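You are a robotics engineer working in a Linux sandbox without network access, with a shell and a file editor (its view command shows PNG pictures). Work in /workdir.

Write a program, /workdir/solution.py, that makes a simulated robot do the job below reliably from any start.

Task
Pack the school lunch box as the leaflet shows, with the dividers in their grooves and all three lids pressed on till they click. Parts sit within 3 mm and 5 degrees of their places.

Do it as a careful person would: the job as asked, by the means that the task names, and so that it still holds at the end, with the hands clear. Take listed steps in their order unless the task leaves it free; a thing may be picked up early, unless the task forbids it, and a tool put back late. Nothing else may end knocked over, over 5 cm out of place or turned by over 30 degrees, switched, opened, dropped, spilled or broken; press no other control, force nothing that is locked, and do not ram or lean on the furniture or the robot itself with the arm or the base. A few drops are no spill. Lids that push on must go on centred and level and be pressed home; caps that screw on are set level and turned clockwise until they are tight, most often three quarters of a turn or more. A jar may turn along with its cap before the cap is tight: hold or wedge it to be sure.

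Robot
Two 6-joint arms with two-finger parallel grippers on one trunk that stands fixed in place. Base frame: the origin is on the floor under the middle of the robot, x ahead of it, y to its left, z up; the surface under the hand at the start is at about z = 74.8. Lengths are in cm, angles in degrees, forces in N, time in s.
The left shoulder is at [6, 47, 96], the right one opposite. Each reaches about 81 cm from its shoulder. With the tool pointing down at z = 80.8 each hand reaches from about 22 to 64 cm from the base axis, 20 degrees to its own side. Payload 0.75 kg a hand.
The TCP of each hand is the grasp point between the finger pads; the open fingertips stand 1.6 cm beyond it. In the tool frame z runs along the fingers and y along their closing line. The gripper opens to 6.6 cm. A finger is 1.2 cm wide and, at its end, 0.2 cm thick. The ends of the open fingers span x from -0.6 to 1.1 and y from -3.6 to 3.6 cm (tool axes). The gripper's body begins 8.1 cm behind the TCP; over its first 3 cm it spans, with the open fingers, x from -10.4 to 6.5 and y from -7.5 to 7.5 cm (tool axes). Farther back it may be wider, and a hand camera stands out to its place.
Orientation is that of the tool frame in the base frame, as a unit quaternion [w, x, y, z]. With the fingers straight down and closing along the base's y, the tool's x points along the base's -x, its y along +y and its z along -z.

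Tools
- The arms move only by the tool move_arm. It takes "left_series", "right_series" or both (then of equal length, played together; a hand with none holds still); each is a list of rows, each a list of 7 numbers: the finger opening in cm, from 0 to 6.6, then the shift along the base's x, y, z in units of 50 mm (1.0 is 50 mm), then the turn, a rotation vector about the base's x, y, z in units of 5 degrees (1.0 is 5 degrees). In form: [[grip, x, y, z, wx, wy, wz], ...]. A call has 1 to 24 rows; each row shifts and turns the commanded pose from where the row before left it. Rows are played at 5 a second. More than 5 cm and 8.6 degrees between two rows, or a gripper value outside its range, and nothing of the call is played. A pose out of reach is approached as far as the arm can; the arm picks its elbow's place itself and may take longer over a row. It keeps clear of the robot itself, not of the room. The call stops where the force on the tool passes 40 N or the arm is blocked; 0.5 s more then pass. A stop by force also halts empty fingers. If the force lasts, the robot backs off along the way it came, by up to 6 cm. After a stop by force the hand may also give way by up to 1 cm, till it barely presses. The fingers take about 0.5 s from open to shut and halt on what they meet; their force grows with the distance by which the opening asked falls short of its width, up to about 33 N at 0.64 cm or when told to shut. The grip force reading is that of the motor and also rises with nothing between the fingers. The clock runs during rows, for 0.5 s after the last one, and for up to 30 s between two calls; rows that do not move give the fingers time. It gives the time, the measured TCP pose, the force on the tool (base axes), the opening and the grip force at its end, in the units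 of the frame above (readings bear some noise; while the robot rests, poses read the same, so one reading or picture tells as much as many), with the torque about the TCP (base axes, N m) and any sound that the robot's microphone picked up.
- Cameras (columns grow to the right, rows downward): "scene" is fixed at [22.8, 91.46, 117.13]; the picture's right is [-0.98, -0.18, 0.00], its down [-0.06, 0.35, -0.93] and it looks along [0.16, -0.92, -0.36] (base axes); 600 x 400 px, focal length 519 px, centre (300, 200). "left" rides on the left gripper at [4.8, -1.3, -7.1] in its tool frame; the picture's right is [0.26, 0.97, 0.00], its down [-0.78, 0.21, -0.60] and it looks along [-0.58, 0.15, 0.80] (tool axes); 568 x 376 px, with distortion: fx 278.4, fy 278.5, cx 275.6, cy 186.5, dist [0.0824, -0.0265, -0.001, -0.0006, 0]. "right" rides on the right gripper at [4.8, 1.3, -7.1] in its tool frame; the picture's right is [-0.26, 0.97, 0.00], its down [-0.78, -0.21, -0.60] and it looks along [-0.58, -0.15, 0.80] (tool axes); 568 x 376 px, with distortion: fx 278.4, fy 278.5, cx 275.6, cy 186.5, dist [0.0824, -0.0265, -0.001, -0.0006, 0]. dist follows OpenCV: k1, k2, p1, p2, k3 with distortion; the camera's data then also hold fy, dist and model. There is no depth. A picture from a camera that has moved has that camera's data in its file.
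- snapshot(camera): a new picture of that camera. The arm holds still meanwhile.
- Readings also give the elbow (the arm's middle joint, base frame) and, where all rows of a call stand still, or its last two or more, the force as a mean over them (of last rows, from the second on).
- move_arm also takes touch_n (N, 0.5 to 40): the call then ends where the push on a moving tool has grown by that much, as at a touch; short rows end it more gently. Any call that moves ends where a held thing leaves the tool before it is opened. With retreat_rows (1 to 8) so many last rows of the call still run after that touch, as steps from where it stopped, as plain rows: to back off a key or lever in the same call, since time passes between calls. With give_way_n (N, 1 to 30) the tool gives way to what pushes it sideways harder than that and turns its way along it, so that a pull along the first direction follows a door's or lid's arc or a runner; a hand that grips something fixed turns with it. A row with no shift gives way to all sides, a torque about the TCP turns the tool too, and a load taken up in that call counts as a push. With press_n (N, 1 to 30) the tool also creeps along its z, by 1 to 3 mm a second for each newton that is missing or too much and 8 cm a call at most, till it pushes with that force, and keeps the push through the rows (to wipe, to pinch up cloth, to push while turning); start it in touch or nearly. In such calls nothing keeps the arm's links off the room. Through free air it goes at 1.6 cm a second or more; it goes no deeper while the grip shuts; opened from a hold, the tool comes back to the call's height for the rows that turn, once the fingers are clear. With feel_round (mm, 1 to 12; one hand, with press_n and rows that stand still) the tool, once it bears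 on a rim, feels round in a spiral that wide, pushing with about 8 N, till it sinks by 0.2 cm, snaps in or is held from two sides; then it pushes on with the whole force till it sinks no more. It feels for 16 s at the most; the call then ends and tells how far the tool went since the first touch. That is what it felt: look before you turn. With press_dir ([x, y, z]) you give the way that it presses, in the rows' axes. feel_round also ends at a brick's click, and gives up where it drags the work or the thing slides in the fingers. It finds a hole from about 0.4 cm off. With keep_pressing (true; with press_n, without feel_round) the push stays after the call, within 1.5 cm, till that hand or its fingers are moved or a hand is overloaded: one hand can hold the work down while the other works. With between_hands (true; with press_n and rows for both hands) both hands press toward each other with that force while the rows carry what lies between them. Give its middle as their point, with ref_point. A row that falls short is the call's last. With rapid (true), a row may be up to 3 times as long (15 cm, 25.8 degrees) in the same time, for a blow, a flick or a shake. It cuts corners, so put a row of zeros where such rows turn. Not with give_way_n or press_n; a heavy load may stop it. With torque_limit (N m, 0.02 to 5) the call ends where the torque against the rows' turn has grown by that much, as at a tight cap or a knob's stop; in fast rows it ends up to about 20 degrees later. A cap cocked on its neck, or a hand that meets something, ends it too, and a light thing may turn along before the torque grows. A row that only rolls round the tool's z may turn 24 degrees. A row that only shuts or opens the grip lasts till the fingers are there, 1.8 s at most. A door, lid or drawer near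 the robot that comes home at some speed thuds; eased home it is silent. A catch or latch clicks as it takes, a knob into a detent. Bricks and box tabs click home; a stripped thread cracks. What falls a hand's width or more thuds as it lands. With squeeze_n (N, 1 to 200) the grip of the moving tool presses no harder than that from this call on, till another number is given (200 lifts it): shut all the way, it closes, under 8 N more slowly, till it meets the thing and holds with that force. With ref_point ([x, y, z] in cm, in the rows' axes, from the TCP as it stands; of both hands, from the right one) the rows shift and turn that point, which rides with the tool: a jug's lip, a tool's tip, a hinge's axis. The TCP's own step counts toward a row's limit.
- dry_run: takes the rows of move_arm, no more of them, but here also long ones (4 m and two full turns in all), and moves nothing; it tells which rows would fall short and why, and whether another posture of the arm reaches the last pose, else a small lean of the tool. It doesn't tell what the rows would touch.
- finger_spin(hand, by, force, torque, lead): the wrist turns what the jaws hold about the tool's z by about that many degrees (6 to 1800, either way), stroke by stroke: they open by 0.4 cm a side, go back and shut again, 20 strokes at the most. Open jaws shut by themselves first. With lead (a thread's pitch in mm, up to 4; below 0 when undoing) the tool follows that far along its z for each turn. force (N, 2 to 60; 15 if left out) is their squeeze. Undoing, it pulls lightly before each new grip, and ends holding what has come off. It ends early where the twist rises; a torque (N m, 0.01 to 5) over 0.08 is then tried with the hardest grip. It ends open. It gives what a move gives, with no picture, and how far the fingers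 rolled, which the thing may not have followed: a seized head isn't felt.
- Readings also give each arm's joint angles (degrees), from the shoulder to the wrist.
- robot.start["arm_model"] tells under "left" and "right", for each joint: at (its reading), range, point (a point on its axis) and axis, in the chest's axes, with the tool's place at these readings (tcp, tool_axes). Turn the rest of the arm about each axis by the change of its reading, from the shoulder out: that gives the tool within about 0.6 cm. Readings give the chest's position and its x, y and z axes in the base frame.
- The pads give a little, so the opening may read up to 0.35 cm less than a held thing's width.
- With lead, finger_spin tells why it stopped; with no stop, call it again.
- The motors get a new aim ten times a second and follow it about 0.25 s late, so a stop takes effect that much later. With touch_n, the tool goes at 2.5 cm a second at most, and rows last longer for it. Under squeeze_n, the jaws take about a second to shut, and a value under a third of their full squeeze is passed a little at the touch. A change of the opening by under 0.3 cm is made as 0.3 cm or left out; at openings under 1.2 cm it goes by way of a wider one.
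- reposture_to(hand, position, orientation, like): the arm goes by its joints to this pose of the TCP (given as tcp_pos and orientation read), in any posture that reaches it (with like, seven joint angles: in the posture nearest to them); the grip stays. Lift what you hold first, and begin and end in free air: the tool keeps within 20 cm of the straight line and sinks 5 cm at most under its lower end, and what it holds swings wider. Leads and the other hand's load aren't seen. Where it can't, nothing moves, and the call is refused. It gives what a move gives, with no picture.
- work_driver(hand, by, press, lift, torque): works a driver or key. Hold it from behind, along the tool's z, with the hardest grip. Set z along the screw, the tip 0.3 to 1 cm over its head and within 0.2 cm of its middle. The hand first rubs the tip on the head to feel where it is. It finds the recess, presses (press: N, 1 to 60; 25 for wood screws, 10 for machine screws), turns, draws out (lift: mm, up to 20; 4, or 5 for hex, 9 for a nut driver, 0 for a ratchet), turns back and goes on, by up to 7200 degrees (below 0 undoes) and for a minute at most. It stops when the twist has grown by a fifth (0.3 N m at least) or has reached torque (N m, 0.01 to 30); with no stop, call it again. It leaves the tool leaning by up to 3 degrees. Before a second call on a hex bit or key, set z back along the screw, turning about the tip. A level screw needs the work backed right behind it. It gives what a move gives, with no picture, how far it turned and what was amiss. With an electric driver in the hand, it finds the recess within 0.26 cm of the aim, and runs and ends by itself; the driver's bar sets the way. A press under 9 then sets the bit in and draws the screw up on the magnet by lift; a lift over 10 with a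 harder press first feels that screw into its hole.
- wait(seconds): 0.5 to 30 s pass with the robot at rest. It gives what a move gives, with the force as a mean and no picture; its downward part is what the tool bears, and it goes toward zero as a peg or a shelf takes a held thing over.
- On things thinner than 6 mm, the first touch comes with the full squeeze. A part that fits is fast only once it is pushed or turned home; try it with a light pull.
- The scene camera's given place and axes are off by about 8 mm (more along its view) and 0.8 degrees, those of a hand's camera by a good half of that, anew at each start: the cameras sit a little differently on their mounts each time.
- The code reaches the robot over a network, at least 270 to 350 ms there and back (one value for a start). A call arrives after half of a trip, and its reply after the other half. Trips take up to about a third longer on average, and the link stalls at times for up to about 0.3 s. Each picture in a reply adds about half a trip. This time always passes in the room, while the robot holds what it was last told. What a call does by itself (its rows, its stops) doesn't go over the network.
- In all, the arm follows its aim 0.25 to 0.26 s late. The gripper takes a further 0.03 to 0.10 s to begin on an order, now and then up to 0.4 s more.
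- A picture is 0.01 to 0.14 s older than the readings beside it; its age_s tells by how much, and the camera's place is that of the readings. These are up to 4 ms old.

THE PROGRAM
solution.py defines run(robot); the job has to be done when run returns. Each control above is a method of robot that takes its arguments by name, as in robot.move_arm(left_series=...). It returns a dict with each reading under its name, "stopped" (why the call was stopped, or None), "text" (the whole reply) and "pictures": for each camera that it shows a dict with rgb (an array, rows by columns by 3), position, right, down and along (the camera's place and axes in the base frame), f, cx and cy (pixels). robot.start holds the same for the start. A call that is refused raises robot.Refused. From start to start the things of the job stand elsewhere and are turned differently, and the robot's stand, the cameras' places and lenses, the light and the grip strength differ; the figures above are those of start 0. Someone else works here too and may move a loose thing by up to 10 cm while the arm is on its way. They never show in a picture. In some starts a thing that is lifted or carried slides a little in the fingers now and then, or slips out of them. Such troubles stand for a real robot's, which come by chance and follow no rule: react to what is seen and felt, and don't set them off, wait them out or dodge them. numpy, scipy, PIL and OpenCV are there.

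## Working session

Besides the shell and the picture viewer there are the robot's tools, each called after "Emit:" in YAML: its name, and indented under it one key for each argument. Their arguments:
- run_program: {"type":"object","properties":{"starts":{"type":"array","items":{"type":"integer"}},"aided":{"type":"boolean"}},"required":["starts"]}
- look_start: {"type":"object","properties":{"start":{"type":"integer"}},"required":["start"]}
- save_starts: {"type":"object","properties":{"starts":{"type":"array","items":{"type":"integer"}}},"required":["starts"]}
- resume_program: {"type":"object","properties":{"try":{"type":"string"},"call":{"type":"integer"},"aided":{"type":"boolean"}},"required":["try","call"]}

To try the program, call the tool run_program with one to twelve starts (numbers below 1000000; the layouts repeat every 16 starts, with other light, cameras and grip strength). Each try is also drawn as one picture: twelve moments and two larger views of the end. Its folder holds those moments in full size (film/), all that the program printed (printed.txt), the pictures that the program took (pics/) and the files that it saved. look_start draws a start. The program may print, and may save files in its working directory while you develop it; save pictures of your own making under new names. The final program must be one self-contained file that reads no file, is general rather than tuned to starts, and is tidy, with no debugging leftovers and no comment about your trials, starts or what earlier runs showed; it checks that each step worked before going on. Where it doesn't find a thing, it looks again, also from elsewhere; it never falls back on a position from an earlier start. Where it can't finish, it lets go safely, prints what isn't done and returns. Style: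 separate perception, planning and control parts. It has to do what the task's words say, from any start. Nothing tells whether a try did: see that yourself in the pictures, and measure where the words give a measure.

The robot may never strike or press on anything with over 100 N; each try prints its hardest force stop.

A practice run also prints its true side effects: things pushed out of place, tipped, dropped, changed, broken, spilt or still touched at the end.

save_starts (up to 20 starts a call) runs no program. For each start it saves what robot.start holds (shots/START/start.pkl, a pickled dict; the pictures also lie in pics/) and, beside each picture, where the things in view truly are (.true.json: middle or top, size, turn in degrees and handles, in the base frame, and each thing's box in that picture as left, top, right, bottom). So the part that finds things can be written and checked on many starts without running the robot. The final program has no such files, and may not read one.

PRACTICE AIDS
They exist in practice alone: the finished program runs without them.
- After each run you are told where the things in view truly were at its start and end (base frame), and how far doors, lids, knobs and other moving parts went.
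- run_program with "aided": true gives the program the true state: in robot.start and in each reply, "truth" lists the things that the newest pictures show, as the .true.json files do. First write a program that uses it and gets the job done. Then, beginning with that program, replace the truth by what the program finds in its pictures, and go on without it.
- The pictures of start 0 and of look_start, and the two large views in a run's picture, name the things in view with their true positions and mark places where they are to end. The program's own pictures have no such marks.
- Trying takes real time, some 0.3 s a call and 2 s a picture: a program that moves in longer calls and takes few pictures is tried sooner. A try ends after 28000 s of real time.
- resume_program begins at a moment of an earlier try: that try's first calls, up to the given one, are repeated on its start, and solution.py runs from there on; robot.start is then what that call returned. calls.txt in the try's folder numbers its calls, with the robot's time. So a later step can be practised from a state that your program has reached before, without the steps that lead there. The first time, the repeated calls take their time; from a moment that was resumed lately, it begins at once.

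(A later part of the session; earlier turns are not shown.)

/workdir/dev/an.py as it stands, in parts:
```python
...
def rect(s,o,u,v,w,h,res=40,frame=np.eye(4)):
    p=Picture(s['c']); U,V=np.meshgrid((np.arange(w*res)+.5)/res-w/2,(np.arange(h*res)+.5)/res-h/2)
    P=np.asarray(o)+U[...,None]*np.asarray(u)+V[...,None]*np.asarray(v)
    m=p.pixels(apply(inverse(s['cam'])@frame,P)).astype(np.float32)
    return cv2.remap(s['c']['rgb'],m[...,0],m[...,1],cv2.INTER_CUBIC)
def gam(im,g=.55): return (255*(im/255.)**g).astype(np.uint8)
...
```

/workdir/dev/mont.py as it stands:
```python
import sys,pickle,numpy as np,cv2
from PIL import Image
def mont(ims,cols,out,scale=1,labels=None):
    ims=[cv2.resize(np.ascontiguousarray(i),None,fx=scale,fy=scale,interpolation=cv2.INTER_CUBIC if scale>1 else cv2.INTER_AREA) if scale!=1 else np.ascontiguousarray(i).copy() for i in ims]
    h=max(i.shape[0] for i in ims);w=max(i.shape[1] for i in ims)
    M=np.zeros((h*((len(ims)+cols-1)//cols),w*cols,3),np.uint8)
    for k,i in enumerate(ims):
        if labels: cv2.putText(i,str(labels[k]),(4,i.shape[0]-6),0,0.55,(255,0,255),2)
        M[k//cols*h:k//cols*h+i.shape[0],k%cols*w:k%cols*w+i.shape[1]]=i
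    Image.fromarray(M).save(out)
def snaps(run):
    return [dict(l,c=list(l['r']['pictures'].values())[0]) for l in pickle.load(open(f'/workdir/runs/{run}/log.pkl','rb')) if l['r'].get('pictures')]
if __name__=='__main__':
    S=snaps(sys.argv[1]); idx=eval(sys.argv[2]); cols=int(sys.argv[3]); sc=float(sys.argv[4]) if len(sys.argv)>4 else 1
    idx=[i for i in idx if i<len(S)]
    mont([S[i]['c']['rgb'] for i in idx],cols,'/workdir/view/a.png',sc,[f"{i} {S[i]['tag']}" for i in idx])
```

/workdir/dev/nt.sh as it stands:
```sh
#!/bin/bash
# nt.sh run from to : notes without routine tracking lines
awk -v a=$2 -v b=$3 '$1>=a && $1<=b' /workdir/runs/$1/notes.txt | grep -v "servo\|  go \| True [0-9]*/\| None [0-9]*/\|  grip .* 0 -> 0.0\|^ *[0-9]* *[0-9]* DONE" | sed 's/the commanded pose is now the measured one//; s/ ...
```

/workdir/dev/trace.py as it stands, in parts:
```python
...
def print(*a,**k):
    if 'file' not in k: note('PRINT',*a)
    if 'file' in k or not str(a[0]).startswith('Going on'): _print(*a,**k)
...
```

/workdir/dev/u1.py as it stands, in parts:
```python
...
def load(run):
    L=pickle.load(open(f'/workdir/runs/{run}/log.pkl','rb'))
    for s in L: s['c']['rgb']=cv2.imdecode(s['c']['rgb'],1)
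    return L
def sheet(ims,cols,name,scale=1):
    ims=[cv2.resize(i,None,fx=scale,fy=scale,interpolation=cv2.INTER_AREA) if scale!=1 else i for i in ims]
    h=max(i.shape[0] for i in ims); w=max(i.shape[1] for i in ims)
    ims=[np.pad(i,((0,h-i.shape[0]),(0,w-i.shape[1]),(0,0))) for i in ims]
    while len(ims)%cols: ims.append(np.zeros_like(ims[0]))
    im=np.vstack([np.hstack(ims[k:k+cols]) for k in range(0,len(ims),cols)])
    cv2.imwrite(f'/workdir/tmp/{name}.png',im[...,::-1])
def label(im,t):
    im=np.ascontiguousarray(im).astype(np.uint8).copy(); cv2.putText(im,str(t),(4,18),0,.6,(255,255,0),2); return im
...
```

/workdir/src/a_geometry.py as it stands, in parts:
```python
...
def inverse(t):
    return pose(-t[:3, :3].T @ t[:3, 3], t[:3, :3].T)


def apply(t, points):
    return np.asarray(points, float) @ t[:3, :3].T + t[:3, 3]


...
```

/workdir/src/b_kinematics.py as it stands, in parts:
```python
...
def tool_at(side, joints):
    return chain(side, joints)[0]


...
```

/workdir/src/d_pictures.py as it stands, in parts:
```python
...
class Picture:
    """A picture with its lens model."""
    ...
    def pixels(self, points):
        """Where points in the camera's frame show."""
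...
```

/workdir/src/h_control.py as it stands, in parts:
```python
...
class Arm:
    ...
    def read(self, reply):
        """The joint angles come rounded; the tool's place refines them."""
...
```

```bash
cd /workdir && cat > dev/b1.py <<'E'
exec(open('/workdir/dev/an.py').read())
M=pickle.load(open(f'/workdir/runs/{sys.argv[1]}/moves.pkl','rb'))
a,b=int(sys.argv[2]),int(sys.argv[3])
np.set_printoptions(precision=1,suppress=True,linewidth=220)
for m in M:
    if a<=m['call']<=b:
        print(m['call'],m['side'][0],'tgt',m['target'],'cmd',m['commands'][-1] if 'commands' in m else None,'end',m['end'],'tcp',tool_at(m['side'],m['end'])[:3,3])
E
python3 dev/b1.py 016_start35 205 224; cat dev/an.py | head -20
```

```text
205 r tgt [57.8 30.9 76.5  1.6 73.5  3.4] cmd [57.8 29.1 76.7  1.4 73.3  3.5] end [58.  30.9 76.9  1.2 73.5  3.7] tcp [31.5 -5.5 89.5]
207 r tgt [  4.7 -14.6 156.2  35.2  16.4 167.2] cmd [  4.7 -15.4 156.2  35.2  16.1 167.3] end [  4.4 -14.  156.3  37.3  15.7 164.9] tcp [ 30.9 -41.8  85. ]
209 r tgt [  4.8 -14.3 156.2  35.4  16.2 167. ] cmd [  4.8 -15.5 156.1  35.2  16.2 167.3] end [  4.7 -14.2 156.3  38.9  15.5 163.3] tcp [ 31.  -41.6  85.1]
210 r tgt [  1.8  -1.1 157.4  88.7  13.3 111.7] cmd [  1.9  -2.4 157.3  88.3  13.5 112.1] end [  3.2  -7.  157.3  68.   12.7 133.2] tcp [ 31.1 -41.5  82.7]
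211 r tgt [  1.7  -1.1 157.4  88.7  13.3 111.5] cmd [  1.7  -2.  157.3  88.5  13.7 111.8] end [  3.1  -6.7 157.3  69.4  12.9 131.7] tcp [ 31.1 -41.5  82.6]
212 r tgt [  1.7  -1.1 157.4  88.7  13.3 111.5] cmd [  1.5  -1.6 157.3  88.7  13.9 111.6] end [  2.7  -6.3 157.2  69.3  13.1 132.1] tcp [ 31.  -41.5  82.4]
213 r tgt [  1.7  -1.1 157.4  88.7  13.3 111.5] cmd [  1.3  -1.3 157.3  88.9  14.  111.4] end [  2.3  -7.4 157.4  66.2  13.4 135.1] tcp [ 31.  -41.7  82.8]
214 r tgt [  1.3   7.3 158.3 126.8  17.   72.2] cmd [  0.7   7.4 158.2 127.2  17.6  71.8] end [  2.6 -10.1 158.   58.5  13.  142.9] tcp [ 30.8 -42.   83.4]
216 r tgt [  1.3   7.3 158.3 126.8  17.   72.2] cmd [  0.5   7.8 158.4 127.3  17.8  71.6] end [  1.8 -13.6 156.9  41.3  16.7 159.6] tcp [ 30.6 -42.4  84.6]
218 r tgt [  1.2   7.3 158.3 126.7  17.   72.2] cmd [  0.3   8.1 158.6 127.4  17.9  71.4] end [  1.3 -14.3 157.   42.7  17.2 157.2] tcp [ 30.6 -42.4  84.9]
220 r tgt [  1.2   7.3 158.3 126.7  17.   72.2] cmd [  0.3   8.5 158.8 127.6  17.8  71.2] end [ -0.3 -16.1 156.3  37.9  19.4 160.6] tcp [ 30.7 -43.1  85.6]
224 r tgt [ 45.8 -53.9 149.1  -4.7  77.9  40.4] cmd [ 45.  -52.  149.9  -3.6  78.5  39.1] end [ 34.1 -52.4 135.    0.3  94.4  24.7] tcp [ 14.8 -40.9 103. ]
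import sys,os,pickle; sys.path.insert(0,'/workdir/dev')
for f in sorted(os.listdir('/workdir/src')):
    if f.endswith('.py'): exec(compile(open(f'/workdir/src/{f}').read(),f,'exec'))
from mont import mont, snaps
np.set_printoptions(precision=2,suppress=True,linewidth=180)
def rect(s,o,u,v,w,h,res=40,frame=np.eye(4)):
    p=Picture(s['c']); U,V=np.meshgrid((np.arange(w*res)+.5)/res-w/2,(np.arange(h*res)+.5)/res-h/2)
    P=np.asarray(o)+U[...,None]*np.asarray(u)+V[...,None]*np.asarray(v)
    m=p.pixels(apply(inverse(s['cam'])@frame,P)).astype(np.float32)
    return cv2.remap(s['c']['rgb'],m[...,0],m[...,1],cv2.INTER_CUBIC)
def gam(im,g=.55): return (255*(im/255.)**g).astype(np.uint8)
def overlay(p,parts,size=380,reach=3):
    px=np.vstack([q[2] for q in parts]) if parts else np.array([[100,100],[400,300.]])
    lo,hi=px.min(0)-10,px.max(0)+10; k=size/(hi-lo).max(); M=np.array([[k,0,-k*lo[0]],[0,k,-k*lo[1]]])
    im=cv2.warpAffine(gam(p.rgb,.75),M,(size,size),flags=cv2.INTER_CUBIC)
    for c,P,x,n in parts:
        e=find_edges(p,c,x,n,reach)
        for a,b in zip(x,e):
            cv2.circle(im,tuple(np.round((a-lo)*k*8).astype(int).tolist()),10,(0,255,0) if abs(b)<1.5 else (255,0,0),-1,cv2.LINE_AA,3)
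    return im
```

```bash
cd /workdir && cat > dev/b2.py <<'E'
exec(open('/workdir/dev/an.py').read())
import glob
np.set_printoptions(precision=0,suppress=True,linewidth=220)
rows=[]
for d in sorted(glob.glob('/workdir/runs/'+sys.argv[1]+'_*')):
    for m in pickle.load(open(d+'/moves.pkl','rb')):
        if 'commands' not in m: continue
        e=tool_at(m['side'],m['end'])[:3,3]-tool_at(m['side'],m['target'])[:3,3]
        rows.append((d[-2:],m,e))
j3=np.array([m['target'][2] for _,m,e in rows]); E=np.array([np.linalg.norm(e) for _,m,e in rows])
for a in range(30,165,5):
    k=(j3>=a)&(j3<a+5)
    if k.any(): print(a,k.sum(),'%.2f %.2f %.2f'%(np.median(E[k]),np.percentile(E[k],95),E[k].max()))
for d,m,e in rows:
    if np.linalg.norm(e)>1.0 and not (d=='35' and m['call']>209): print(d,m['call'],m['side'][0],m['free'],m['target'],m['end'],np.round(e,1).tolist(),m['stopped'])
E
python3 dev/b2.py 016; grep -h "REPLY" runs/016_*/notes.txt | grep -v "heard: snap" | sed 's/the commanded pose is now the measured one//; s/  */ /g' | cut -c1-190 | sed 's/^ *[0-9]* [0-9]* //' | sed 's/[0-9.]\+/N/g' | sort | uniq -c | sort -rn | head -20
```

```text
35 4 0.32 0.68 0.73
40 32 0.34 0.85 1.72
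45 65 0.24 0.59 0.83
50 120 0.22 0.45 0.90
55 189 0.18 0.44 1.62
60 249 0.19 0.40 0.60
65 365 0.18 0.40 1.09
70 475 0.18 0.40 1.55
75 494 0.17 0.45 0.89
80 505 0.16 0.39 0.92
85 195 0.16 0.31 0.47
90 214 0.16 0.37 5.50
95 176 0.16 0.32 6.08
100 170 0.16 0.33 5.05
105 187 0.16 0.38 5.85
110 186 0.15 0.32 0.49
115 832 0.19 0.46 6.28
120 207 0.15 0.30 0.91
125 93 0.14 0.28 0.51
130 52 0.16 0.46 0.52
135 37 0.16 0.30 6.83
140 26 0.19 6.27 6.46
145 20 0.16 6.51 7.02
150 9 0.15 4.29 7.01
155 10 1.92 7.08 7.43
160 11 0.79 8.35 8.94
40 94 l False [-58.  42.  74.   4.  63. -60.] [-58.  40.  74.   3.  63. -60.] [0.3, -0.3, 1.5] None
40 101 l False [-58.  42.  74.   4.  62. -60.] [-58.  40.  73.   4.  63. -59.] [0.2, -0.4, 1.5] None
40 107 l False [-58.  42.  73.   4.  62. -59.] [-58.  40.  73.   4.  63. -59.] [0.1, -0.4, 1.5] None
40 114 l False [-57.  42.  72.   3.  63. -58.] [-57.  41.  72.   3.  64. -58.] [0.1, -0.3, 1.5] None
40 121 l False [-57.  43.  72.   4.  63. -57.] [-57.  41.  72.   4.  63. -57.] [0.2, -0.4, 1.5] None
40 145 l False [-57.  42.  73.   9.  59. -57.] [-57.  41.  73.   9.  59. -57.] [0.2, -0.4, 1.5] None
40 152 l False [-57.  43.  73.   9.  58. -56.] [-57.  41.  72.  10.  58. -56.] [0.2, -0.4, 1.4] None
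40 199 l False [-64.  51.  59.  21.  58. -63.] [-64.  50.  59.  21.  59. -63.] [0.1, -0.3, 1.5] None
40 285 l True [-51.  58.  41. -25.  64.  58.] [-51.  58.  38. -24.  65.  58.] [0.3, -0.5, 1.6] None
40 288 l False [-48.  55.  56. -43.  50.  76.] [-48.  54.  56. -43.  50.  76.] [0.4, -0.3, 1.5] None
40 297 l False [-50.  54.  58. -42.  46.  72.] [-50.  53.  59. -42.  46.  72.] [0.3, -0.1, 1.6] None
40 306 l False [-50.  54.  59. -42.  45.  71.] [-50.  53.  59. -42.  45.  71.] [0.4, -0.1, 1.5] None
41 316 r True [ -9.  -8. 163.  83.  43. -27.] [ -9.  12. 163. 104.  46. -56.] [-0.2, 0.4, -4.9] None
41 317 r True [ -9.  -8. 163.  83.  43. -27.] [ -9.  28. 161. 115.  51. -74.] [-0.4, 0.6, -8.9] None
43 655 l True [-45.  37.  68. -31.  51.  59.] [-45.  37.  69. -30.  51.  59.] [-0.1, 0.2, -1.1] None
     25 REPLY right hand out of reach, approached as far as the arm can: row N (row N: the arm would meet the robot's body; short by N cm and N degrees)
      3 REPLY right hand out of reach, approached as far as the arm can: row N (row N: joint N at its end (N is at the shoulder); short by N cm and N degrees)
      1 REPLY stopped in row N (right hand): the force on the tool passed its limit at N N (the readings are from after the stop); 
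      1 REPLY left hand out of reach, approached as far as the arm can: row N (row N: the arm would meet the robot's body; short by N cm and N degrees)
      1 REPLY heard: thud, thud
```

```bash
cd /workdir && bash dev/nt.sh 016_start40 60 260 200 | head -90
```

```text
 60 239 drag P[36.5 -0.32 74.8 ]
 70 262 grip left 0 -> 0.64 32.5
 78 288 INSPECT lunch box true [36.4, -0.2] 1 est [36.45 -0.09] 0.7
 78 288 take long divider <left c1.0 at[-1.84 0. ] y0 l5 t0,0>
 80 294 #47 adopt long divider m1.09 [34.49 38.91 76. ] y-90 t0 [34.7, 38.8, 78.0]
 83 303 grip left 0 -> 0.18 32.8
 84 305 slot_in left goal[0. 3.6 0.33]
 96 348 !! slot_in Trouble('the long divider missed its grooves')
 96 348 PRINT Going on after a mishap: the long divider missed its grooves.
 96 348 slot_in left goal[0. 3.6 0.33]
 103 373 !! slot_in Trouble('the long divider missed its grooves')
 103 373 PRINT Going on after a mishap: the long divider missed its grooves.
 103 373 slot_in left goal[0. 3.6 0.33]
 109 394 !! slot_in Trouble('the long divider missed its grooves')
 109 394 PRINT Going on after a mishap: the long divider missed its grooves.
 109 394 slot_in left goal[0. 3.6 0.33]
 116 418 !! slot_in Trouble('the long divider missed its grooves')
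 116 418 PRINT Going on after a mishap: the long divider missed its grooves.
 116 418 slot_in left goal[0. 3.6 0.33]
 123 441 !! slot_in Trouble('the long divider missed its grooves')
 123 441 PRINT Going on after a mishap: the long divider missed its grooves.
 123 441 slot_in left goal[0. 3.6 0.33]
 130 464 !! slot_in Trouble('the long divider missed its grooves')
 130 464 PRINT Going on after a mishap: the long divider missed its grooves.
 130 464 slot_in left goal[0. 3.6 0.33]
 138 490 !! slot_in Trouble('the long divider missed its grooves')
 138 490 PRINT Going on after a mishap: the long divider missed its grooves.
 138 490 slot_in left goal[0. 3.6 0.33]
 147 522 !! slot_in Trouble('the long divider missed its grooves')
 147 522 PRINT Going on after a mishap: the long divider missed its grooves.
 147 522 slot_in left goal[0. 3.6 0.33]
 154 546 !! slot_in Trouble('the long divider missed its grooves')
 154 546 PRINT Going on after a mishap: the long divider missed its grooves.
 154 546 slot_in left goal[0. 3.6 0.33]
 160 567 !! slot_in Trouble('the long divider missed its grooves')
 160 567 PRINT Going on after a mishap: the long divider missed its grooves.
 160 567 slot_in left goal[0. 3.6 0.33]
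 168 594 LETGO long divider fall 0.00 true [0.01 3.54 2.5 ] foot 0.4 y84 t0 est [0.03 3.44 2.5 ] y1.6 t0.4
 176 620 INSPECT long divider true [0.01 3.54 2.4 ] foot 0.4 y84 t0 est [0.12 3.44 2.31] y2.2 t0.2
 176 620 take long divider <left c4.0 at[ 2.31 -0. ] y180 l30 t0,0>
 178 628 #137 adopt long divider m0.89 [39.39 39. 76. ] y-90 t0 [39.3, 38.8, 78.0]
 183 640 grip left 0 -> 0.18 33.0
 184 643 slot_in left goal[ 0. -3.6 0.33]
 195 685 !! slot_in Trouble('the long divider missed its grooves')
 195 685 PRINT Going on after a mishap: the long divider missed its grooves.
 195 685 slot_in left goal[ 0. -3.6 0.33]
 201 707 !! slot_in Trouble('the long divider missed its grooves')
 201 707 PRINT Going on after a mishap: the long divider missed its grooves.
 201 707 slot_in left goal[ 0. -3.6 0.33]
 209 736 LETGO long divider fall 0.00 true [ 0. -3.85 2.6 ] foot 0.4 y-99 t1 est [ 0.11 -3.71 2.73] y179.3 t0.4
 216 758 INSPECT long divider true [ 0. -3.85 2.4 ] foot 0.4 y-99 t0 est [ 0.12 -3.57 2.4 ] y179.9 t0.4
 216 758 take short divider <left c1.1 at[0.18 0. ] y0 l15 t180,180>
 224 779 grip left 0 -> 0.18 33.4
 225 781 slot_in left goal[0. 7.12 0.33]
 235 823 LETGO short divider fall 0.00 true [-0.02 7.18 2.5 ] foot 0.4 y-9 t0 est [0.14 7.5 2.53] y-89.7 t0.2
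 242 845 INSPECT short divider true [0.09 7.1 2.4 ] foot 0.4 y-9 t0 est [0.18 7.49 2.38] y-89.4 t0.1
 242 845 take short divider <left c1.2 at[0.08 0. ] y0 l20 t0,180>
 251 871 grip left 0 -> 0.18 32.5
 252 873 slot_in left goal[0. 7.12 0.33]
```

```bash
cd /workdir && sed -n 48,80p runs/016_start40/notes.txt | sed 's/the commanded pose is now the measured one//; s/  */ /g' | cut -c1-200
```

```text
 84 305 #49 l long divider True 62/62 v0.47 true [-0.72 39.12 5. ] foot 3.0 y0 t1 est [-1.11 39.19 4.96] y-90.5 t0.6
 84 305 slot_in left goal[0. 3.6 0.33]
 89 324 #50 l long divider True 62/62 v0.47 true [ 0.07 3.9 11.2 ] foot 8.4 y91 t6 est [ 0.11 3.8 11.14] y-0.3 t5.8
 89 324 #51 r long divider True 77/77 v1.22 true [ 0.07 3.9 11.2 ] foot 8.4 y91 t6 est [ 0.21 3.8 11.18] y-0.2 t6.2
 90 328 go left err [0.14 0.01 0.47] [3.0, -4.3, -2.0]
 90 328 #52 l long divider True 62/62 v0.47 true [-0.04 3.7 8.3 ] foot 5.6 y91 t5 est [0.16 3.59 8.36] y0.2 t5.3
 90 328 #53 r long divider True 72/75 v1.21 true [-0.04 3.7 8.3 ] foot 5.6 y91 t5 est [0.13 3.58 8.35] y0.2 t5.2
 91 331 go left err [-0.09 0.09 0.32] [4.3, -6.4, -1.2]
 91 331 #54 l long divider True 63/63 v0.48 true [-0.13 3.8 8.2 ] foot 5.4 y91 t5 est [-0.01 3.66 8.18] y-0.1 t5.5
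 91 331 #55 r long divider True 75/75 v1.21 true [-0.13 3.8 8.2 ] foot 5.4 y91 t5 est [-0.03 3.67 8.18] y-0.1 t5.4
 92 334 go left err [0.01 0.17 0.31] [-3.2, 3.9, -1.6]
 92 334 #56 l long divider True 63/63 v0.48 true [-0.03 3.9 8.2 ] foot 5.5 y91 t5 est [0.04 3.72 8.2 ] y0.1 t5.4
 92 334 #57 r long divider True 73/75 v1.21 true [-0.03 3.9 8.2 ] foot 5.5 y91 t5 est [0.03 3.72 8.19] y0.1 t5.3
 93 337 #58 l long divider True 63/63 v0.48 true [-0.04 3.7 7.9 ] foot 5.1 y91 t5 est [0.04 3.57 7.87] y-0.1 t5.4
 93 337 #59 r long divider True 75/75 v1.21 true [-0.04 3.7 7.9 ] foot 5.1 y91 t5 est [0.03 3.58 7.86] y-0.1 t5.3
 93 337 servo [-0.04 -0.01 -0.03 0.45 0.29 -0.09]
 96 348 #60 l long divider True 62/62 v0.47 true [0.2 3.4 6.6] foot 4.5 y90 t0 est [0.5 3.15 6.54] y0.2 t1.8
 96 348 #61 r long divider True 72/72 v1.17 true [0.2 3.4 6.6] foot 4.5 y90 t1 est [0.33 3.21 6.54] y0.2 t1.3
 96 348 !! slot_in Trouble('the long divider missed its grooves')
 96 348 PRINT Going on after a mishap: the long divider missed its grooves.
 96 348 slot_in left goal[0. 3.6 0.33]
 98 354 #62 l long divider True 62/62 v0.47 true [ 0. 3.8 10.9] foot 8.2 y90 t6 est [ 0.12 3.71 10.9 ] y-0.1 t5.2
 98 354 #63 r long divider True 76/76 v1.20 true [ 0. 3.8 10.9] foot 8.2 y90 t6 est [ 0.13 3.72 10.92] y-0.1 t5.4
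 99 358 #64 l long divider True 64/64 v0.48 true [0. 3.6 7.7] foot 4.9 y91 t5 est [0.1 3.53 7.68] y0.2 t5.2
 99 358 #65 r long divider True 74/74 v1.20 true [0. 3.6 7.7] foot 4.9 y91 t5 est [0.08 3.53 7.66] y0.2 t5.1
 100 361 #66 l long divider True 64/64 v0.48 true [-0.1 3.7 8. ] foot 5.3 y91 t5 est [0.03 3.61 8.04] y0.2 t5.1
 100 361 #67 r long divider True 74/74 v1.20 true [-0.1 3.7 8.1] foot 5.3 y91 t5 est [0.03 3.62 8.04] y0.2 t5.2
 100 361 servo [-0.05 0.02 0.15 -0. 0.17 0.15]
 101 365 go left err [ 0.13 -0.14 0.42] [-4.9, 6.4, -0.5]
 103 373 #68 l long divider True 63/63 v0.47 true [0.2 3.2 6.5] foot 4.5 y90 t0 est [0.4 3.05 6.53] y0.3 t2.0
 103 373 #69 r long divider True 73/73 v1.20 true [0.2 3.2 6.5] foot 4.5 y90 t0 est [0.3 3.11 6.51] y0.3 t1.4
 103 373 !! slot_in Trouble('the long divider missed its grooves')
 103 373 PRINT Going on after a mishap: the long divider missed its grooves.
```

```bash
cd /workdir && cat > dev/b3.py <<'E'
exec(open('/workdir/dev/u1.py').read())
L=load(sys.argv[1]); ims=[]
for i in map(int,sys.argv[2:]):
    s=L[i]; ims.append(label(gam(s['c']['rgb'],.75),i))
sheet(ims,2,'a',1.6 if len(ims)<5 else 1)
E
python3 dev/b3.py 016_start40 58 59 60 61
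```

```text
(no output)
```

View /workdir/tmp/a.png

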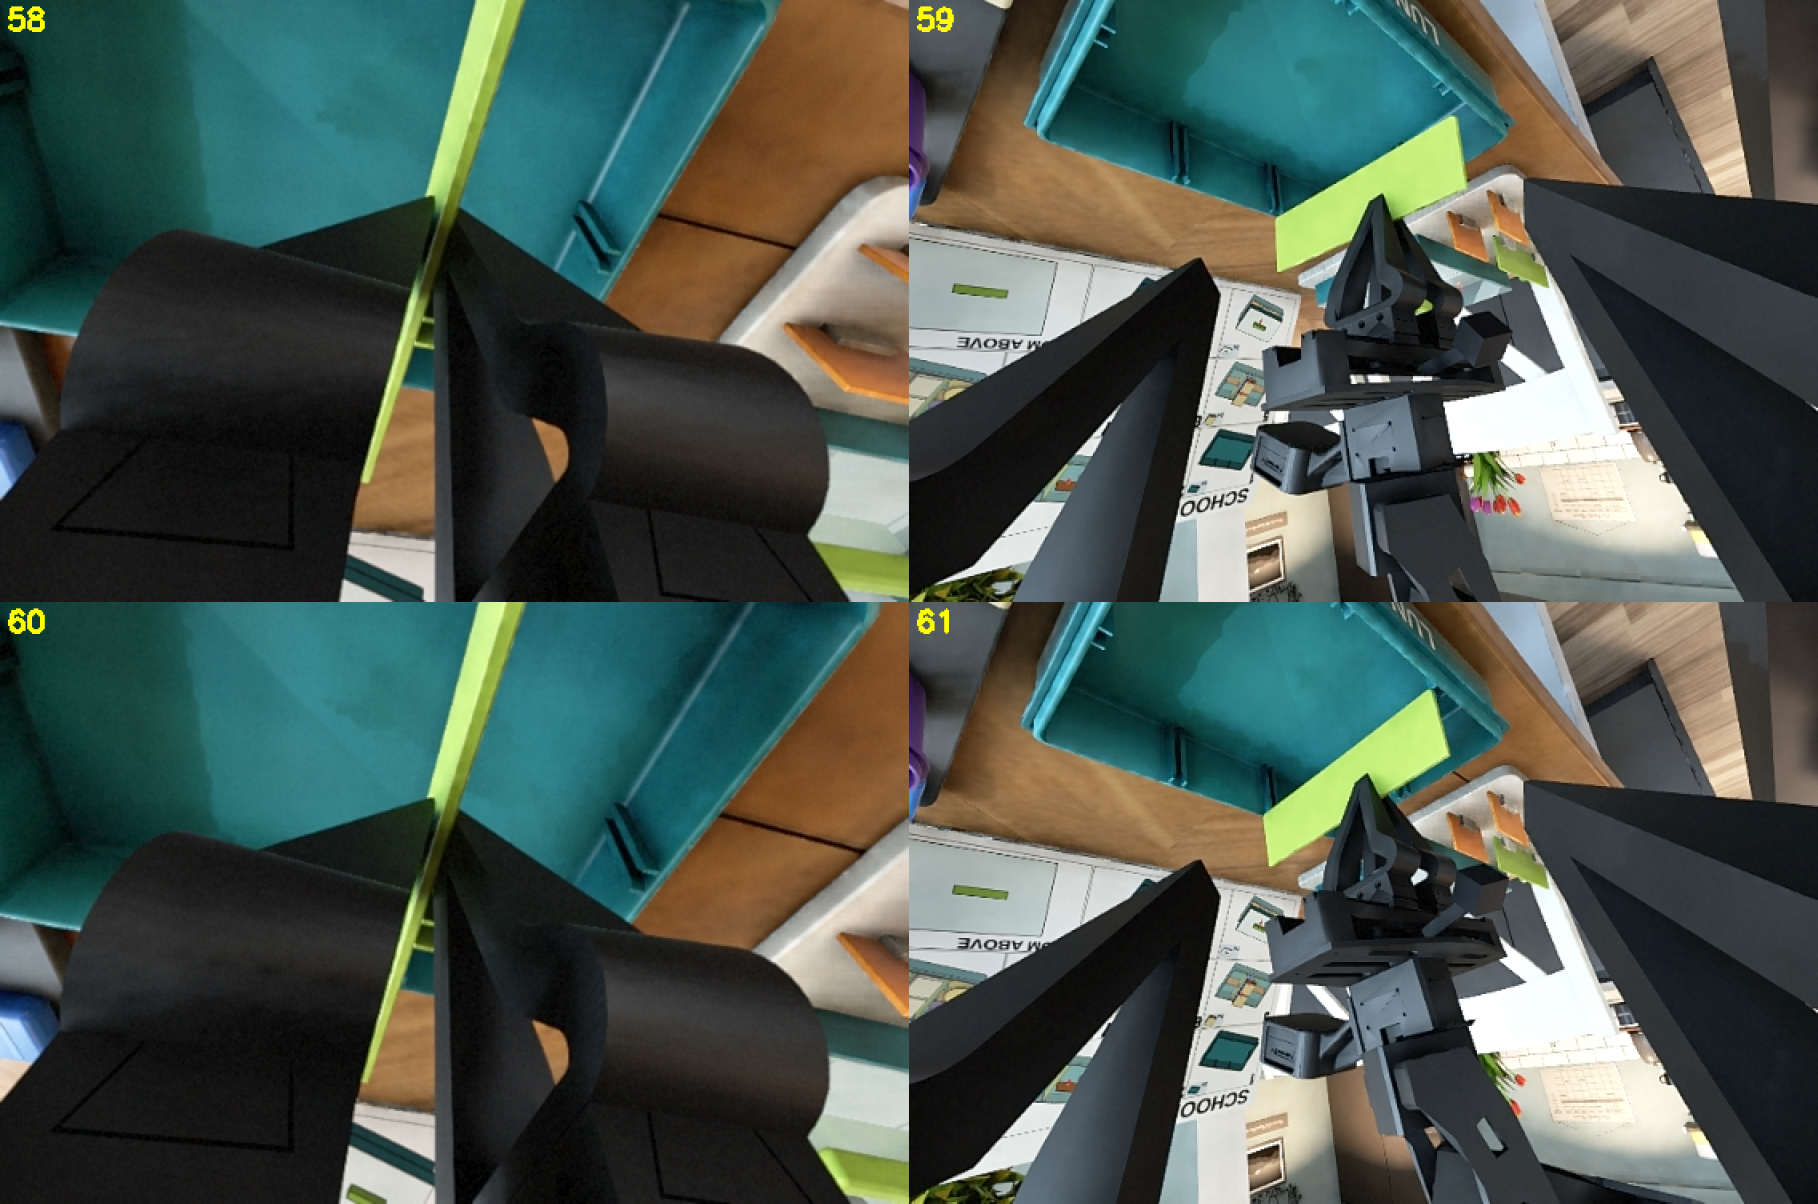

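```bash
cd /workdir && cat > dev/b4.py <<'E'
exec(open('/workdir/dev/u1.py').read())
L=load('016_start40'); ims=[]
for i in (50,52,58,60):
    s=L[i]; B=s['things'][0][1]
    ims.append(label(gam(rect(s,(0,10.3,4.3),(0,-1,0),(-1,0,0),3,3,110,B),.7),i))
for i in (51,59):
    s=L[i]; B=s['things'][0][1]
    for y in (3.6,-3.6):
        ims.append(label(gam(rect(s,(7.1,y,3.8),(0,-1,0),(0,0,-1),3,3,110,B),.7),i))
sheet(ims,4,'a')
E
python3 dev/b4.py
```

```text
(no output)
```

View /workdir/tmp/a.png

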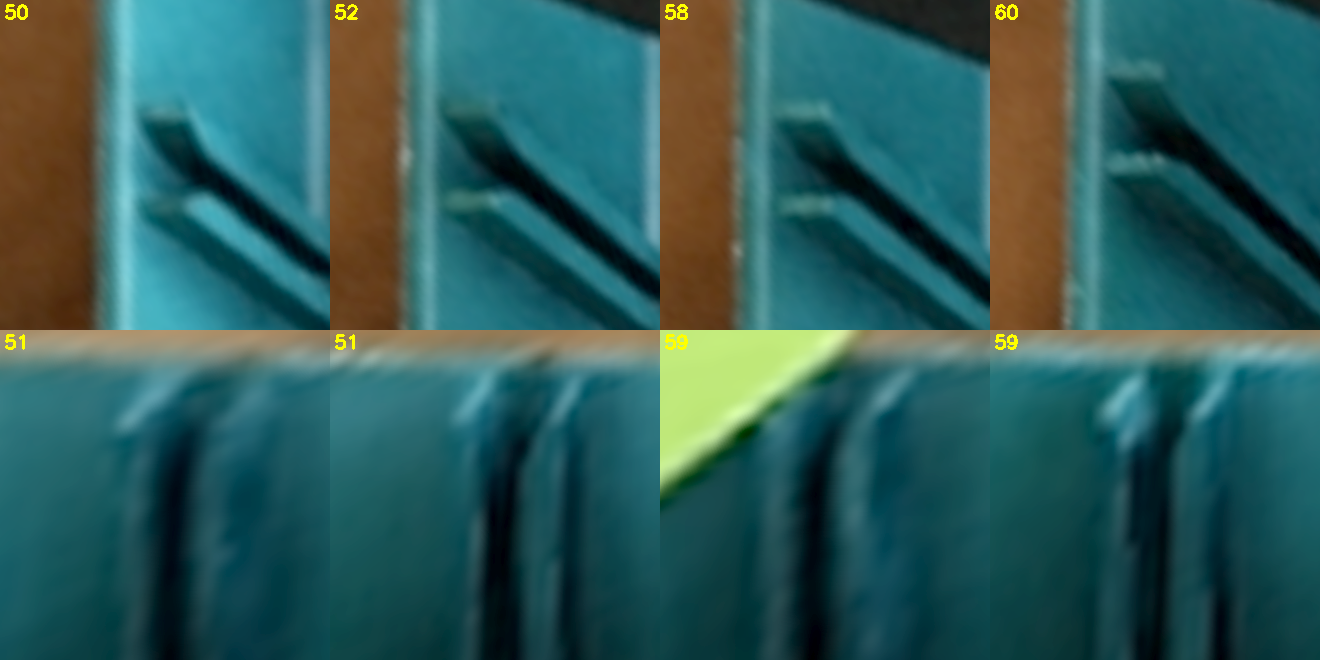

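```bash
cd /workdir && for s in 33 36 38 43 32 34; do echo "== $s"; awk '/slot_in left|slot_in right/{on=1} /freezer block <|DONE short/{on=0} on' runs/016_start$s/notes.txt | grep -B3 -A4 " servo \[" | grep -v "^--\|PRINT\|#[0-9]* l \|short div" | sed 's/  */ /g; s/long divider True//' | cut -c1-150 | head -22; done
```

```text
== 33
 71 270 #51 r  76/79 v1.24 true [-0.2 4. 8. ] foot 5.2 y90 t6 est [-0.13 3.71 8.04] y-0.1 t5.6
 72 274 #53 r  74/80 v1.25 true [0. 3.8 7.9] foot 5.2 y90 t5 est [0.09 3.57 8.02] y-0.2 t5.0
 72 274 servo [ 0.02 -0.04 0.14 -0.19 -0.04 -0.21]
 75 286 #55 r  73/73 v1.18 true [0.03 3.8 5.6 ] foot 2.6 y90 t8 est [0.06 3.55 5.7 ] y0.6 t7.5
 75 286 !! slot_in Trouble('the long divider missed its grooves')
 79 297 #57 r  62/68 v1.21 true [ 0.04 3.7 10.6 ] foot 7.9 y89 t5 est [ 0.04 3.45 10.73] y0.1 t5.2
 80 301 #59 r  62/64 v1.16 true [0.03 3.8 7.9 ] foot 5.1 y90 t5 est [0.05 3.56 7.93] y0.1 t5.0
 80 301 servo [-0.01 -0.05 0.04 -0.15 0. 0.1 ]
 83 312 #61 r  60/60 v1.11 true [0.13 3.8 5.6 ] foot 2.6 y90 t7 est [0.13 3.56 5.7 ] y0.7 t7.3
 83 312 !! slot_in Trouble('the long divider missed its grooves')
 89 331 #67 r  78/80 v1.25 true [0.14 3.7 7.9 ] foot 5.2 y89 t5 est [0.16 3.48 7.97] y0.1 t4.8
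 90 335 #69 r  74/80 v1.25 true [0.03 3.8 7.7 ] foot 5.0 y89 t5 est [-0.05 3.65 7.85] y0.1 t5.1
 90 335 servo [-0.1 0.05 -0.05 0.01 0.11 0.08]
 93 346 #71 r  72/73 v1.18 true [0.04 3.7 5.5 ] foot 2.3 y89 t9 est [-0.04 3.54 5.55] y0.4 t8.7
 93 346 !! slot_in Trouble('the long divider missed its grooves')
 96 355 #73 r  65/74 v1.13 true [ 0.13 3.8 10.6 ] foot 7.9 y89 t5 est [ 0.07 3.55 10.77] y-0.1 t5.0
 97 359 #75 r  75/79 v1.25 true [0.03 3.9 7.8 ] foot 5.1 y89 t5 est [0.03 3.69 7.91] y0.1 t5.0
 97 359 servo [-0.03 0.08 0.01 -0.03 0.03 0.05]
 100 373 #77 r  67/67 v1.08 true [0.03 3.9 4.8 ] foot 2.7 y89 t0 est [-0.05 3.59 5. ] y-0.1 t0.3
 101 377 LETGO long divider fall 0.00 true [0.03 3.8 2.5 ] foot 0.4 y89 t0 est [0.05 3.55 2.63] y0.1 t0.2
 108 397 INSPECT long divider true [0.03 3.8 2.4 ] foot 0.4 y89 t0 est [0.07 3.57 2.51] y0.0 t0.1
 118 434 #85 r  62/71 v1.07 true [-0.13 -4. 11.2 ] foot 8.6 y-91 t5 est [-0.08 -3.74 11.19] y179.8 t5.0
== 36
 77 268 #47 r  75/75 v1.22 true [0.06 3.6 8.2 ] foot 5.5 y91 t5 est [0.13 3.51 8.19] y-0.1 t5.1
 78 271 #49 r  74/75 v1.22 true [-0.04 3.7 8. ] foot 5.3 y91 t5 est [0.04 3.63 7.96] y-0.1 t5.1
 78 271 servo [-0.03 0.02 0.07 -0.06 0.09 -0.1 ]
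 81 283 #51 r  65/65 v1.09 true [0.1 3.7 5.5] foot 2.4 y91 t8 est [0.19 3.53 5.54] y0.8 t7.6
 81 283 !! slot_in Trouble('the long divider missed its grooves')
 84 291 #53 r  76/76 v1.21 true [ 0.1 3.8 10.7] foot 7.9 y90 t6 est [ 0.11 3.67 10.72] y-0.6 t5.5
 85 295 #55 r  73/74 v1.22 true [0.1 3.7 7.8] foot 5.1 y90 t6 est [0.09 3.61 7.83] y-0.0 t5.1
 85 295 servo [ 0.03 0.01 -0.05 0.01 0.1 -0.01]
 88 306 #57 r  62/62 v1.04 true [0. 3.9 5.2] foot 3.1 y91 t1 est [0.08 3.71 5.17] y0.2 t0.4
 89 310 LETGO long divider fall 0.00 true [-0.03 3.9 2.6 ] foot 0.4 y91 t1 est [0.04 3.66 2.54] y0.2 t0.5
 96 330 INSPECT long divider true [0.07 3.9 2.4 ] foot 0.4 y91 t0 est [0.02 3.63 2.48] y0.1 t0.2
 110 376 #69 r  79/82 v1.25 true [-0.07 -3.8 8.2 ] foot 5.4 y-90 t5 est [-0.02 -3.51 8.19] y179.7 t5.1
 111 380 #71 r  69/82 v1.25 true [ 0.03 -4. 7.9 ] foot 5.2 y-89 t5 est [ 0.02 -3.7 7.97] y179.8 t5.1
 111 380 servo [ 0.05 0.11 0.07 0.36 -0.06 -0.16]
 114 391 #73 r  66/68 v1.11 true [-0.07 -3.8 5. ] foot 2.9 y-89 t0 est [-0.04 -3.54 5.02] y-180.0 t0.2
 115 395 LETGO long divider fall 0.00 true [-0.07 -3.9 2.6 ] foot 0.5 y-89 t1 est [-0.11 -3.56 2.69] y-179.9 t0.4
 138 467 servo [-0.02 0.01 0.13 0.1 0.02 -0.15]
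 167 566 servo [-0.01 0.03 0.14 0.11 -0.16 0.3 ]
 168 570 go left err [ 0.24 -0.15 0.61] [13.9, -20.9, 2.5]
== 38
 67 264 #44 r  90/90 v1.28 true [ 0.55 3.09 11.1 ] foot 8.3 y90 t6 est [ 0.52 3.02 11.06] y-1.2 t6.0
 68 268 #46 r  86/86 v1.29 true [0.06 3.6 8. ] foot 5.3 y90 t5 est [0.1 3.62 8.02] y-0.3 t5.4
 68 268 servo [ 0.01 0.03 0.13 0.36 0.34 -0.34]
 69 272 go left err [ 0.1 -0.07 0.54] [2.5, -4.3, 0.8]
 71 280 #48 r  80/81 v1.26 true [0.36 3.49 5.8 ] foot 2.8 y91 t7 est [0.36 3.44 5.73] y0.3 t7.0
 71 280 !! slot_in Trouble('the long divider missed its grooves')
 74 290 #52 r  83/83 v1.27 true [0.07 3.8 7.9 ] foot 5.2 y91 t5 est [0.07 3.71 7.89] y-0.3 t5.3
 75 294 #54 r  82/83 v1.27 true [0.06 3.7 7.7 ] foot 5.0 y91 t5 est [0.04 3.69 7.72] y0.2 t5.2
 75 294 servo [-0.01 0.09 -0.17 0.24 0.2 0.17]
 78 306 #56 r  74/75 v1.18 true [0.1 3.8 5.7] foot 2.7 y91 t7 est [0.12 3.57 5.65] y0.2 t7.0
 78 306 !! slot_in Trouble('the long divider missed its grooves')
 81 314 #58 r  87/88 v1.29 true [ 0.1 3.7 10.6] foot 7.9 y91 t5 est [ 0.18 3.59 10.63] y0.4 t5.2
 82 318 #60 r  85/85 v1.30 true [0. 3.7 7.9] foot 5.3 y90 t5 est [0.08 3.64 7.94] y-0.2 t4.8
 82 318 servo [ 0.02 0.05 0.05 0.18 -0.17 -0.23]
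 85 329 #62 r  71/72 v1.14 true [0. 3.9 5.2] foot 3.1 y90 t1 est [0.06 3.61 5.17] y0.1 t0.1
 86 334 LETGO long divider fall 0.00 true [0. 3.8 2.6] foot 0.5 y90 t1 est [0.07 3.56 2.55] y-0.1 t0.3
 93 355 INSPECT long divider true [0. 3.8 2.4] foot 0.4 y90 t0 est [0.07 3.62 2.49] y-0.0 t0.1
 108 407 #78 r  77/83 v1.27 true [ 0. -3.8 7.8] foot 5.1 y-90 t5 est [-0.05 -3.44 7.84] y179.9 t5.1
 109 411 #80 r  78/83 v1.27 true [ 0.1 -3.7 7.9] foot 5.2 y-90 t5 est [ 0.04 -3.44 7.87] y179.8 t4.9
 109 411 servo [ 0.01 -0.16 -0.02 -0.09 0.06 -0.17]
 112 422 #82 r  66/67 v1.09 true [-0.07 -3.8 4.9 ] foot 2.7 y-90 t1 est [ 0.15 -3.6 4.9 ] y179.4 t0.7
 113 427 LETGO long divider fall 0.00 true [ 0. -3.8 2.6] foot 0.4 y-90 t1 est [ 0.26 -3.48 2.57] y179.3 t0.9
== 43
 94 327 go left err [0.08 0.05 0.39] [-1.3, -0.2, -1.0]
 94 327 #61 r  80/80 v1.19 true [0.2 3.9 8.2] foot 5.6 y90 t5 est [0.21 3.6 8.28] y0.1 t4.8
 94 327 servo [ 0.13 0. 0.4 0.16 -0.2 0.09]
 97 339 #63 r  71/73 v1.13 true [0. 3.9 5.1] foot 3.1 y90 t0 est [0.04 3.65 5.17] y0.2 t0.3
 98 343 LETGO long divider fall 0.00 true [0. 3.9 2.5] foot 0.4 y90 t0 est [0.19 3.73 2.48] y0.2 t0.5
 106 368 INSPECT long divider true [0. 3.9 2.4] foot 0.4 y90 t0 est [0.16 3.62 2.44] y0.3 t0.1
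 118 410 #73 r  96/96 v1.25 true [ 0.3 -3.9 8.2] foot 5.6 y-89 t4 est [ 0.27 -3.57 8.22] y-179.5 t4.8
 119 413 #75 r  93/94 v1.22 true [ 0.1 -3.9 8.1] foot 5.4 y-90 t5 est [ 0.08 -3.64 8.08] y-179.9 t4.9
 119 413 servo [-0.01 0.05 0.19 0.13 0.07 0.11]
 120 416 go left err [ 0.15 -0.06 0.45] [0.6, -4.8, -0.1]
 122 424 #77 r  79/88 v1.19 true [ 0.5 -4. 5.9] foot 3.1 y-90 t6 est [ 0.38 -3.69 5.92] y179.9 t5.4
 122 424 !! slot_in Trouble('the long divider missed its grooves')
 126 439 #79 r  86/88 v1.25 true [ 0.4 -3.9 11.1] foot 8.5 y-89 t4 est [ 0.34 -3.57 11.12] y-179.6 t4.5
 127 443 #81 r  78/78 v1.15 true [ 0.1 -3.9 7.7] foot 5.1 y-90 t5 est [ 0.01 -3.63 7.74] y-179.9 t4.9
 127 443 servo [ 0.03 0.03 -0.16 -0.16 0.08 0.06]
 130 454 #83 r  71/73 v1.11 true [-0.1 -3.9 5.3] foot 3.2 y-90 t0 est [ 0.03 -3.61 5.3 ] y-179.9 t0.1
 131 458 LETGO long divider fall 0.00 true [ 0. -3.8 2.5] foot 0.4 y-90 t1 est [ 0.06 -3.69 2.54] y-179.7 t0.2
 138 480 INSPECT long divider true [ 0. -3.8 2.4] foot 0.4 y-90 t0 est [ 0.06 -3.62 2.46] y-180.0 t0.1
 156 532 servo [ 0.04 -0.05 0.13 -0.02 -0.01 0.01]
 182 614 servo [-0.04 -0.05 -0.02 0.02 -0.52 -0.39]
 214 723 servo [-0.14 -0.03 -0.16 -0.18 0.18 0.02]
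 221 752 go left err [ 0.06 -0.19 0.34] [-8.6, 8.1, -0.4]
== 32
 78 274 #43 r  74/75 v1.21 true [-0.03 3.9 8.1 ] foot 5.4 y91 t5 est [-0.05 3.69 8.15] y-0.0 t5.3
 79 278 #45 r  74/75 v1.21 true [0.07 3.8 8.1 ] foot 5.4 y91 t5 est [-0.03 3.67 8.15] y-0.1 t5.3
 79 278 servo [-0.12 0.07 0.25 0.1 0.32 -0.14]
 82 289 #47 r  63/63 v1.03 true [0.07 3.9 5.2 ] foot 3.1 y91 t0 est [-0.03 3.71 5.21] y-0.1 t0.3
 83 294 LETGO long divider fall 0.00 true [-0.03 3.9 2.6 ] foot 0.5 y91 t0 est [-0.02 3.79 2.6 ] y0.1 t0.3
 90 315 INSPECT long divider true [0.07 3.9 2.4 ] foot 0.4 y91 t0 est [-0.02 3.66 2.47] y-0.0 t0.1
 101 354 #55 r  82/89 v1.27 true [-0.46 -3.69 10.9 ] foot 7.6 y-89 t10 est [-0.45 -3.45 10.88] y-180.0 t9.4
 102 358 #57 r  83/83 v1.24 true [ 0.03 -3.8 7.9 ] foot 5.2 y-89 t6 est [ 0.02 -3.54 8.01] y-179.7 t5.3
 102 358 servo [ 0.06 -0.08 0.12 -0.37 -0.25 0.25]
 105 370 #59 r  68/73 v1.11 true [ 0.03 -3.8 5.2 ] foot 3.1 y-89 t1 est [ 0.04 -3.58 5.3 ] y-180.0 t0.1
 106 374 LETGO long divider fall 0.00 true [ 0.03 -3.8 2.6 ] foot 0.5 y-89 t1 est [ 0.07 -3.47 2.69] y-179.8 t0.2
 113 397 INSPECT long divider true [ 0.03 -3.8 2.4 ] foot 0.4 y-89 t0 est [ 0.11 -3.55 2.45] y-179.9 t0.1
 127 442 servo [ 0.06 0.02 0.11 0.04 -0.18 -0.04]
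 154 537 servo [-0.08 -0.04 -0.18 -0.14 0.46 -0.02]
== 34
 85 290 #49 r  85/87 v1.31 true [0.03 4.1 7.9 ] foot 5.2 y89 t5 est [-0.02 3.81 7.99] y0.0 t5.4
 86 293 #51 r  85/87 v1.31 true [0.03 3.9 7.7 ] foot 4.9 y89 t5 est [0.03 3.63 7.81] y0.0 t5.3
 86 293 servo [-0.04 0.04 -0.08 0.09 0.27 0.04]
 89 304 #53 r  74/75 v1.16 true [-0.07 3.9 5. ] foot 2.9 y89 t1 est [-0.07 3.65 5.07] y0.1 t0.2
 90 308 LETGO long divider fall 0.00 true [0.1 3.9 2.6] foot 0.5 y90 t1 est [-0.13 3.67 2.73] y0.2 t0.4
 97 329 INSPECT long divider true [0.1 3.8 2.4] foot 0.4 y90 t0 est [-0.22 3.59 2.48] y0.2 t0.3
 110 375 #67 r  80/83 v1.25 true [ 0.1 -3.6 8. ] foot 5.2 y-90 t6 est [ 0.06 -3.32 8.06] y-179.7 t5.2
 111 378 #69 r  82/85 v1.26 true [ 0. -3.9 7.8] foot 5.0 y-90 t6 est [-0.06 -3.64 7.89] y179.9 t5.0
 111 378 servo [ 0.12 0.04 -0.01 -0.12 -0.03 -0.11]
 114 390 #71 r  63/69 v1.07 true [ 0. -3.9 5.1] foot 2.9 y-90 t1 est [-0.02 -3.6 5.15] y179.8 t0.1
 115 394 LETGO long divider fall 0.00 true [ 0.07 -3.8 2.5 ] foot 0.4 y-91 t1 est [-0.01 -3.62 2.63] y179.6 t0.3
 122 415 INSPECT long divider true [ 0.07 -3.8 2.4 ] foot 0.4 y-91 t0 est [ 0.01 -3.61 2.52] y-180.0 t0.2
 137 461 servo [ 0.06 0.08 -0.08 0.11 -0.03 0.08]
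 156 526 slot_in left goal[ 0. -7.12 0.33]
 161 547 servo [-0.09 0.07 -0.09 -0.01 0.33 0.16]
```

```bash
cd /workdir && cat > dev/b5.py <<'E'
exec(open('/workdir/dev/u1.py').read())
ims=[]
def crop(s,pt,half=1.8,size=300):
    p=Picture(s['c']); a=apply(inverse(s['cam']),pt); x=p.pixels(a[None])[0]; r=half*278/a[2]; k=size/2/r
    M=np.array([[k,0,size/2-k*x[0]],[0,k,size/2-k*x[1]]])
    return cv2.warpAffine(gam(p.rgb,.7),M,(size,size),flags=cv2.INTER_CUBIC)
for run,ids,y in (('33',[55,61,71],3.6),('36',[51],3.6),('38',[48,56],3.6),('43',[77],-3.6),('40',[61,69],3.6)):
    L=load('016_start'+run)
    for i in ids:
        s=L[i]; B=s['things'][0][1]
        for x in (-7.5,7.5): ims.append(label(crop(s,apply(B,np.array([x,y,4.6]))),f'{run} {i} {x}'))
sheet(ims,6,'a')
E
python3 dev/b5.py
```

```text
(no output)
```

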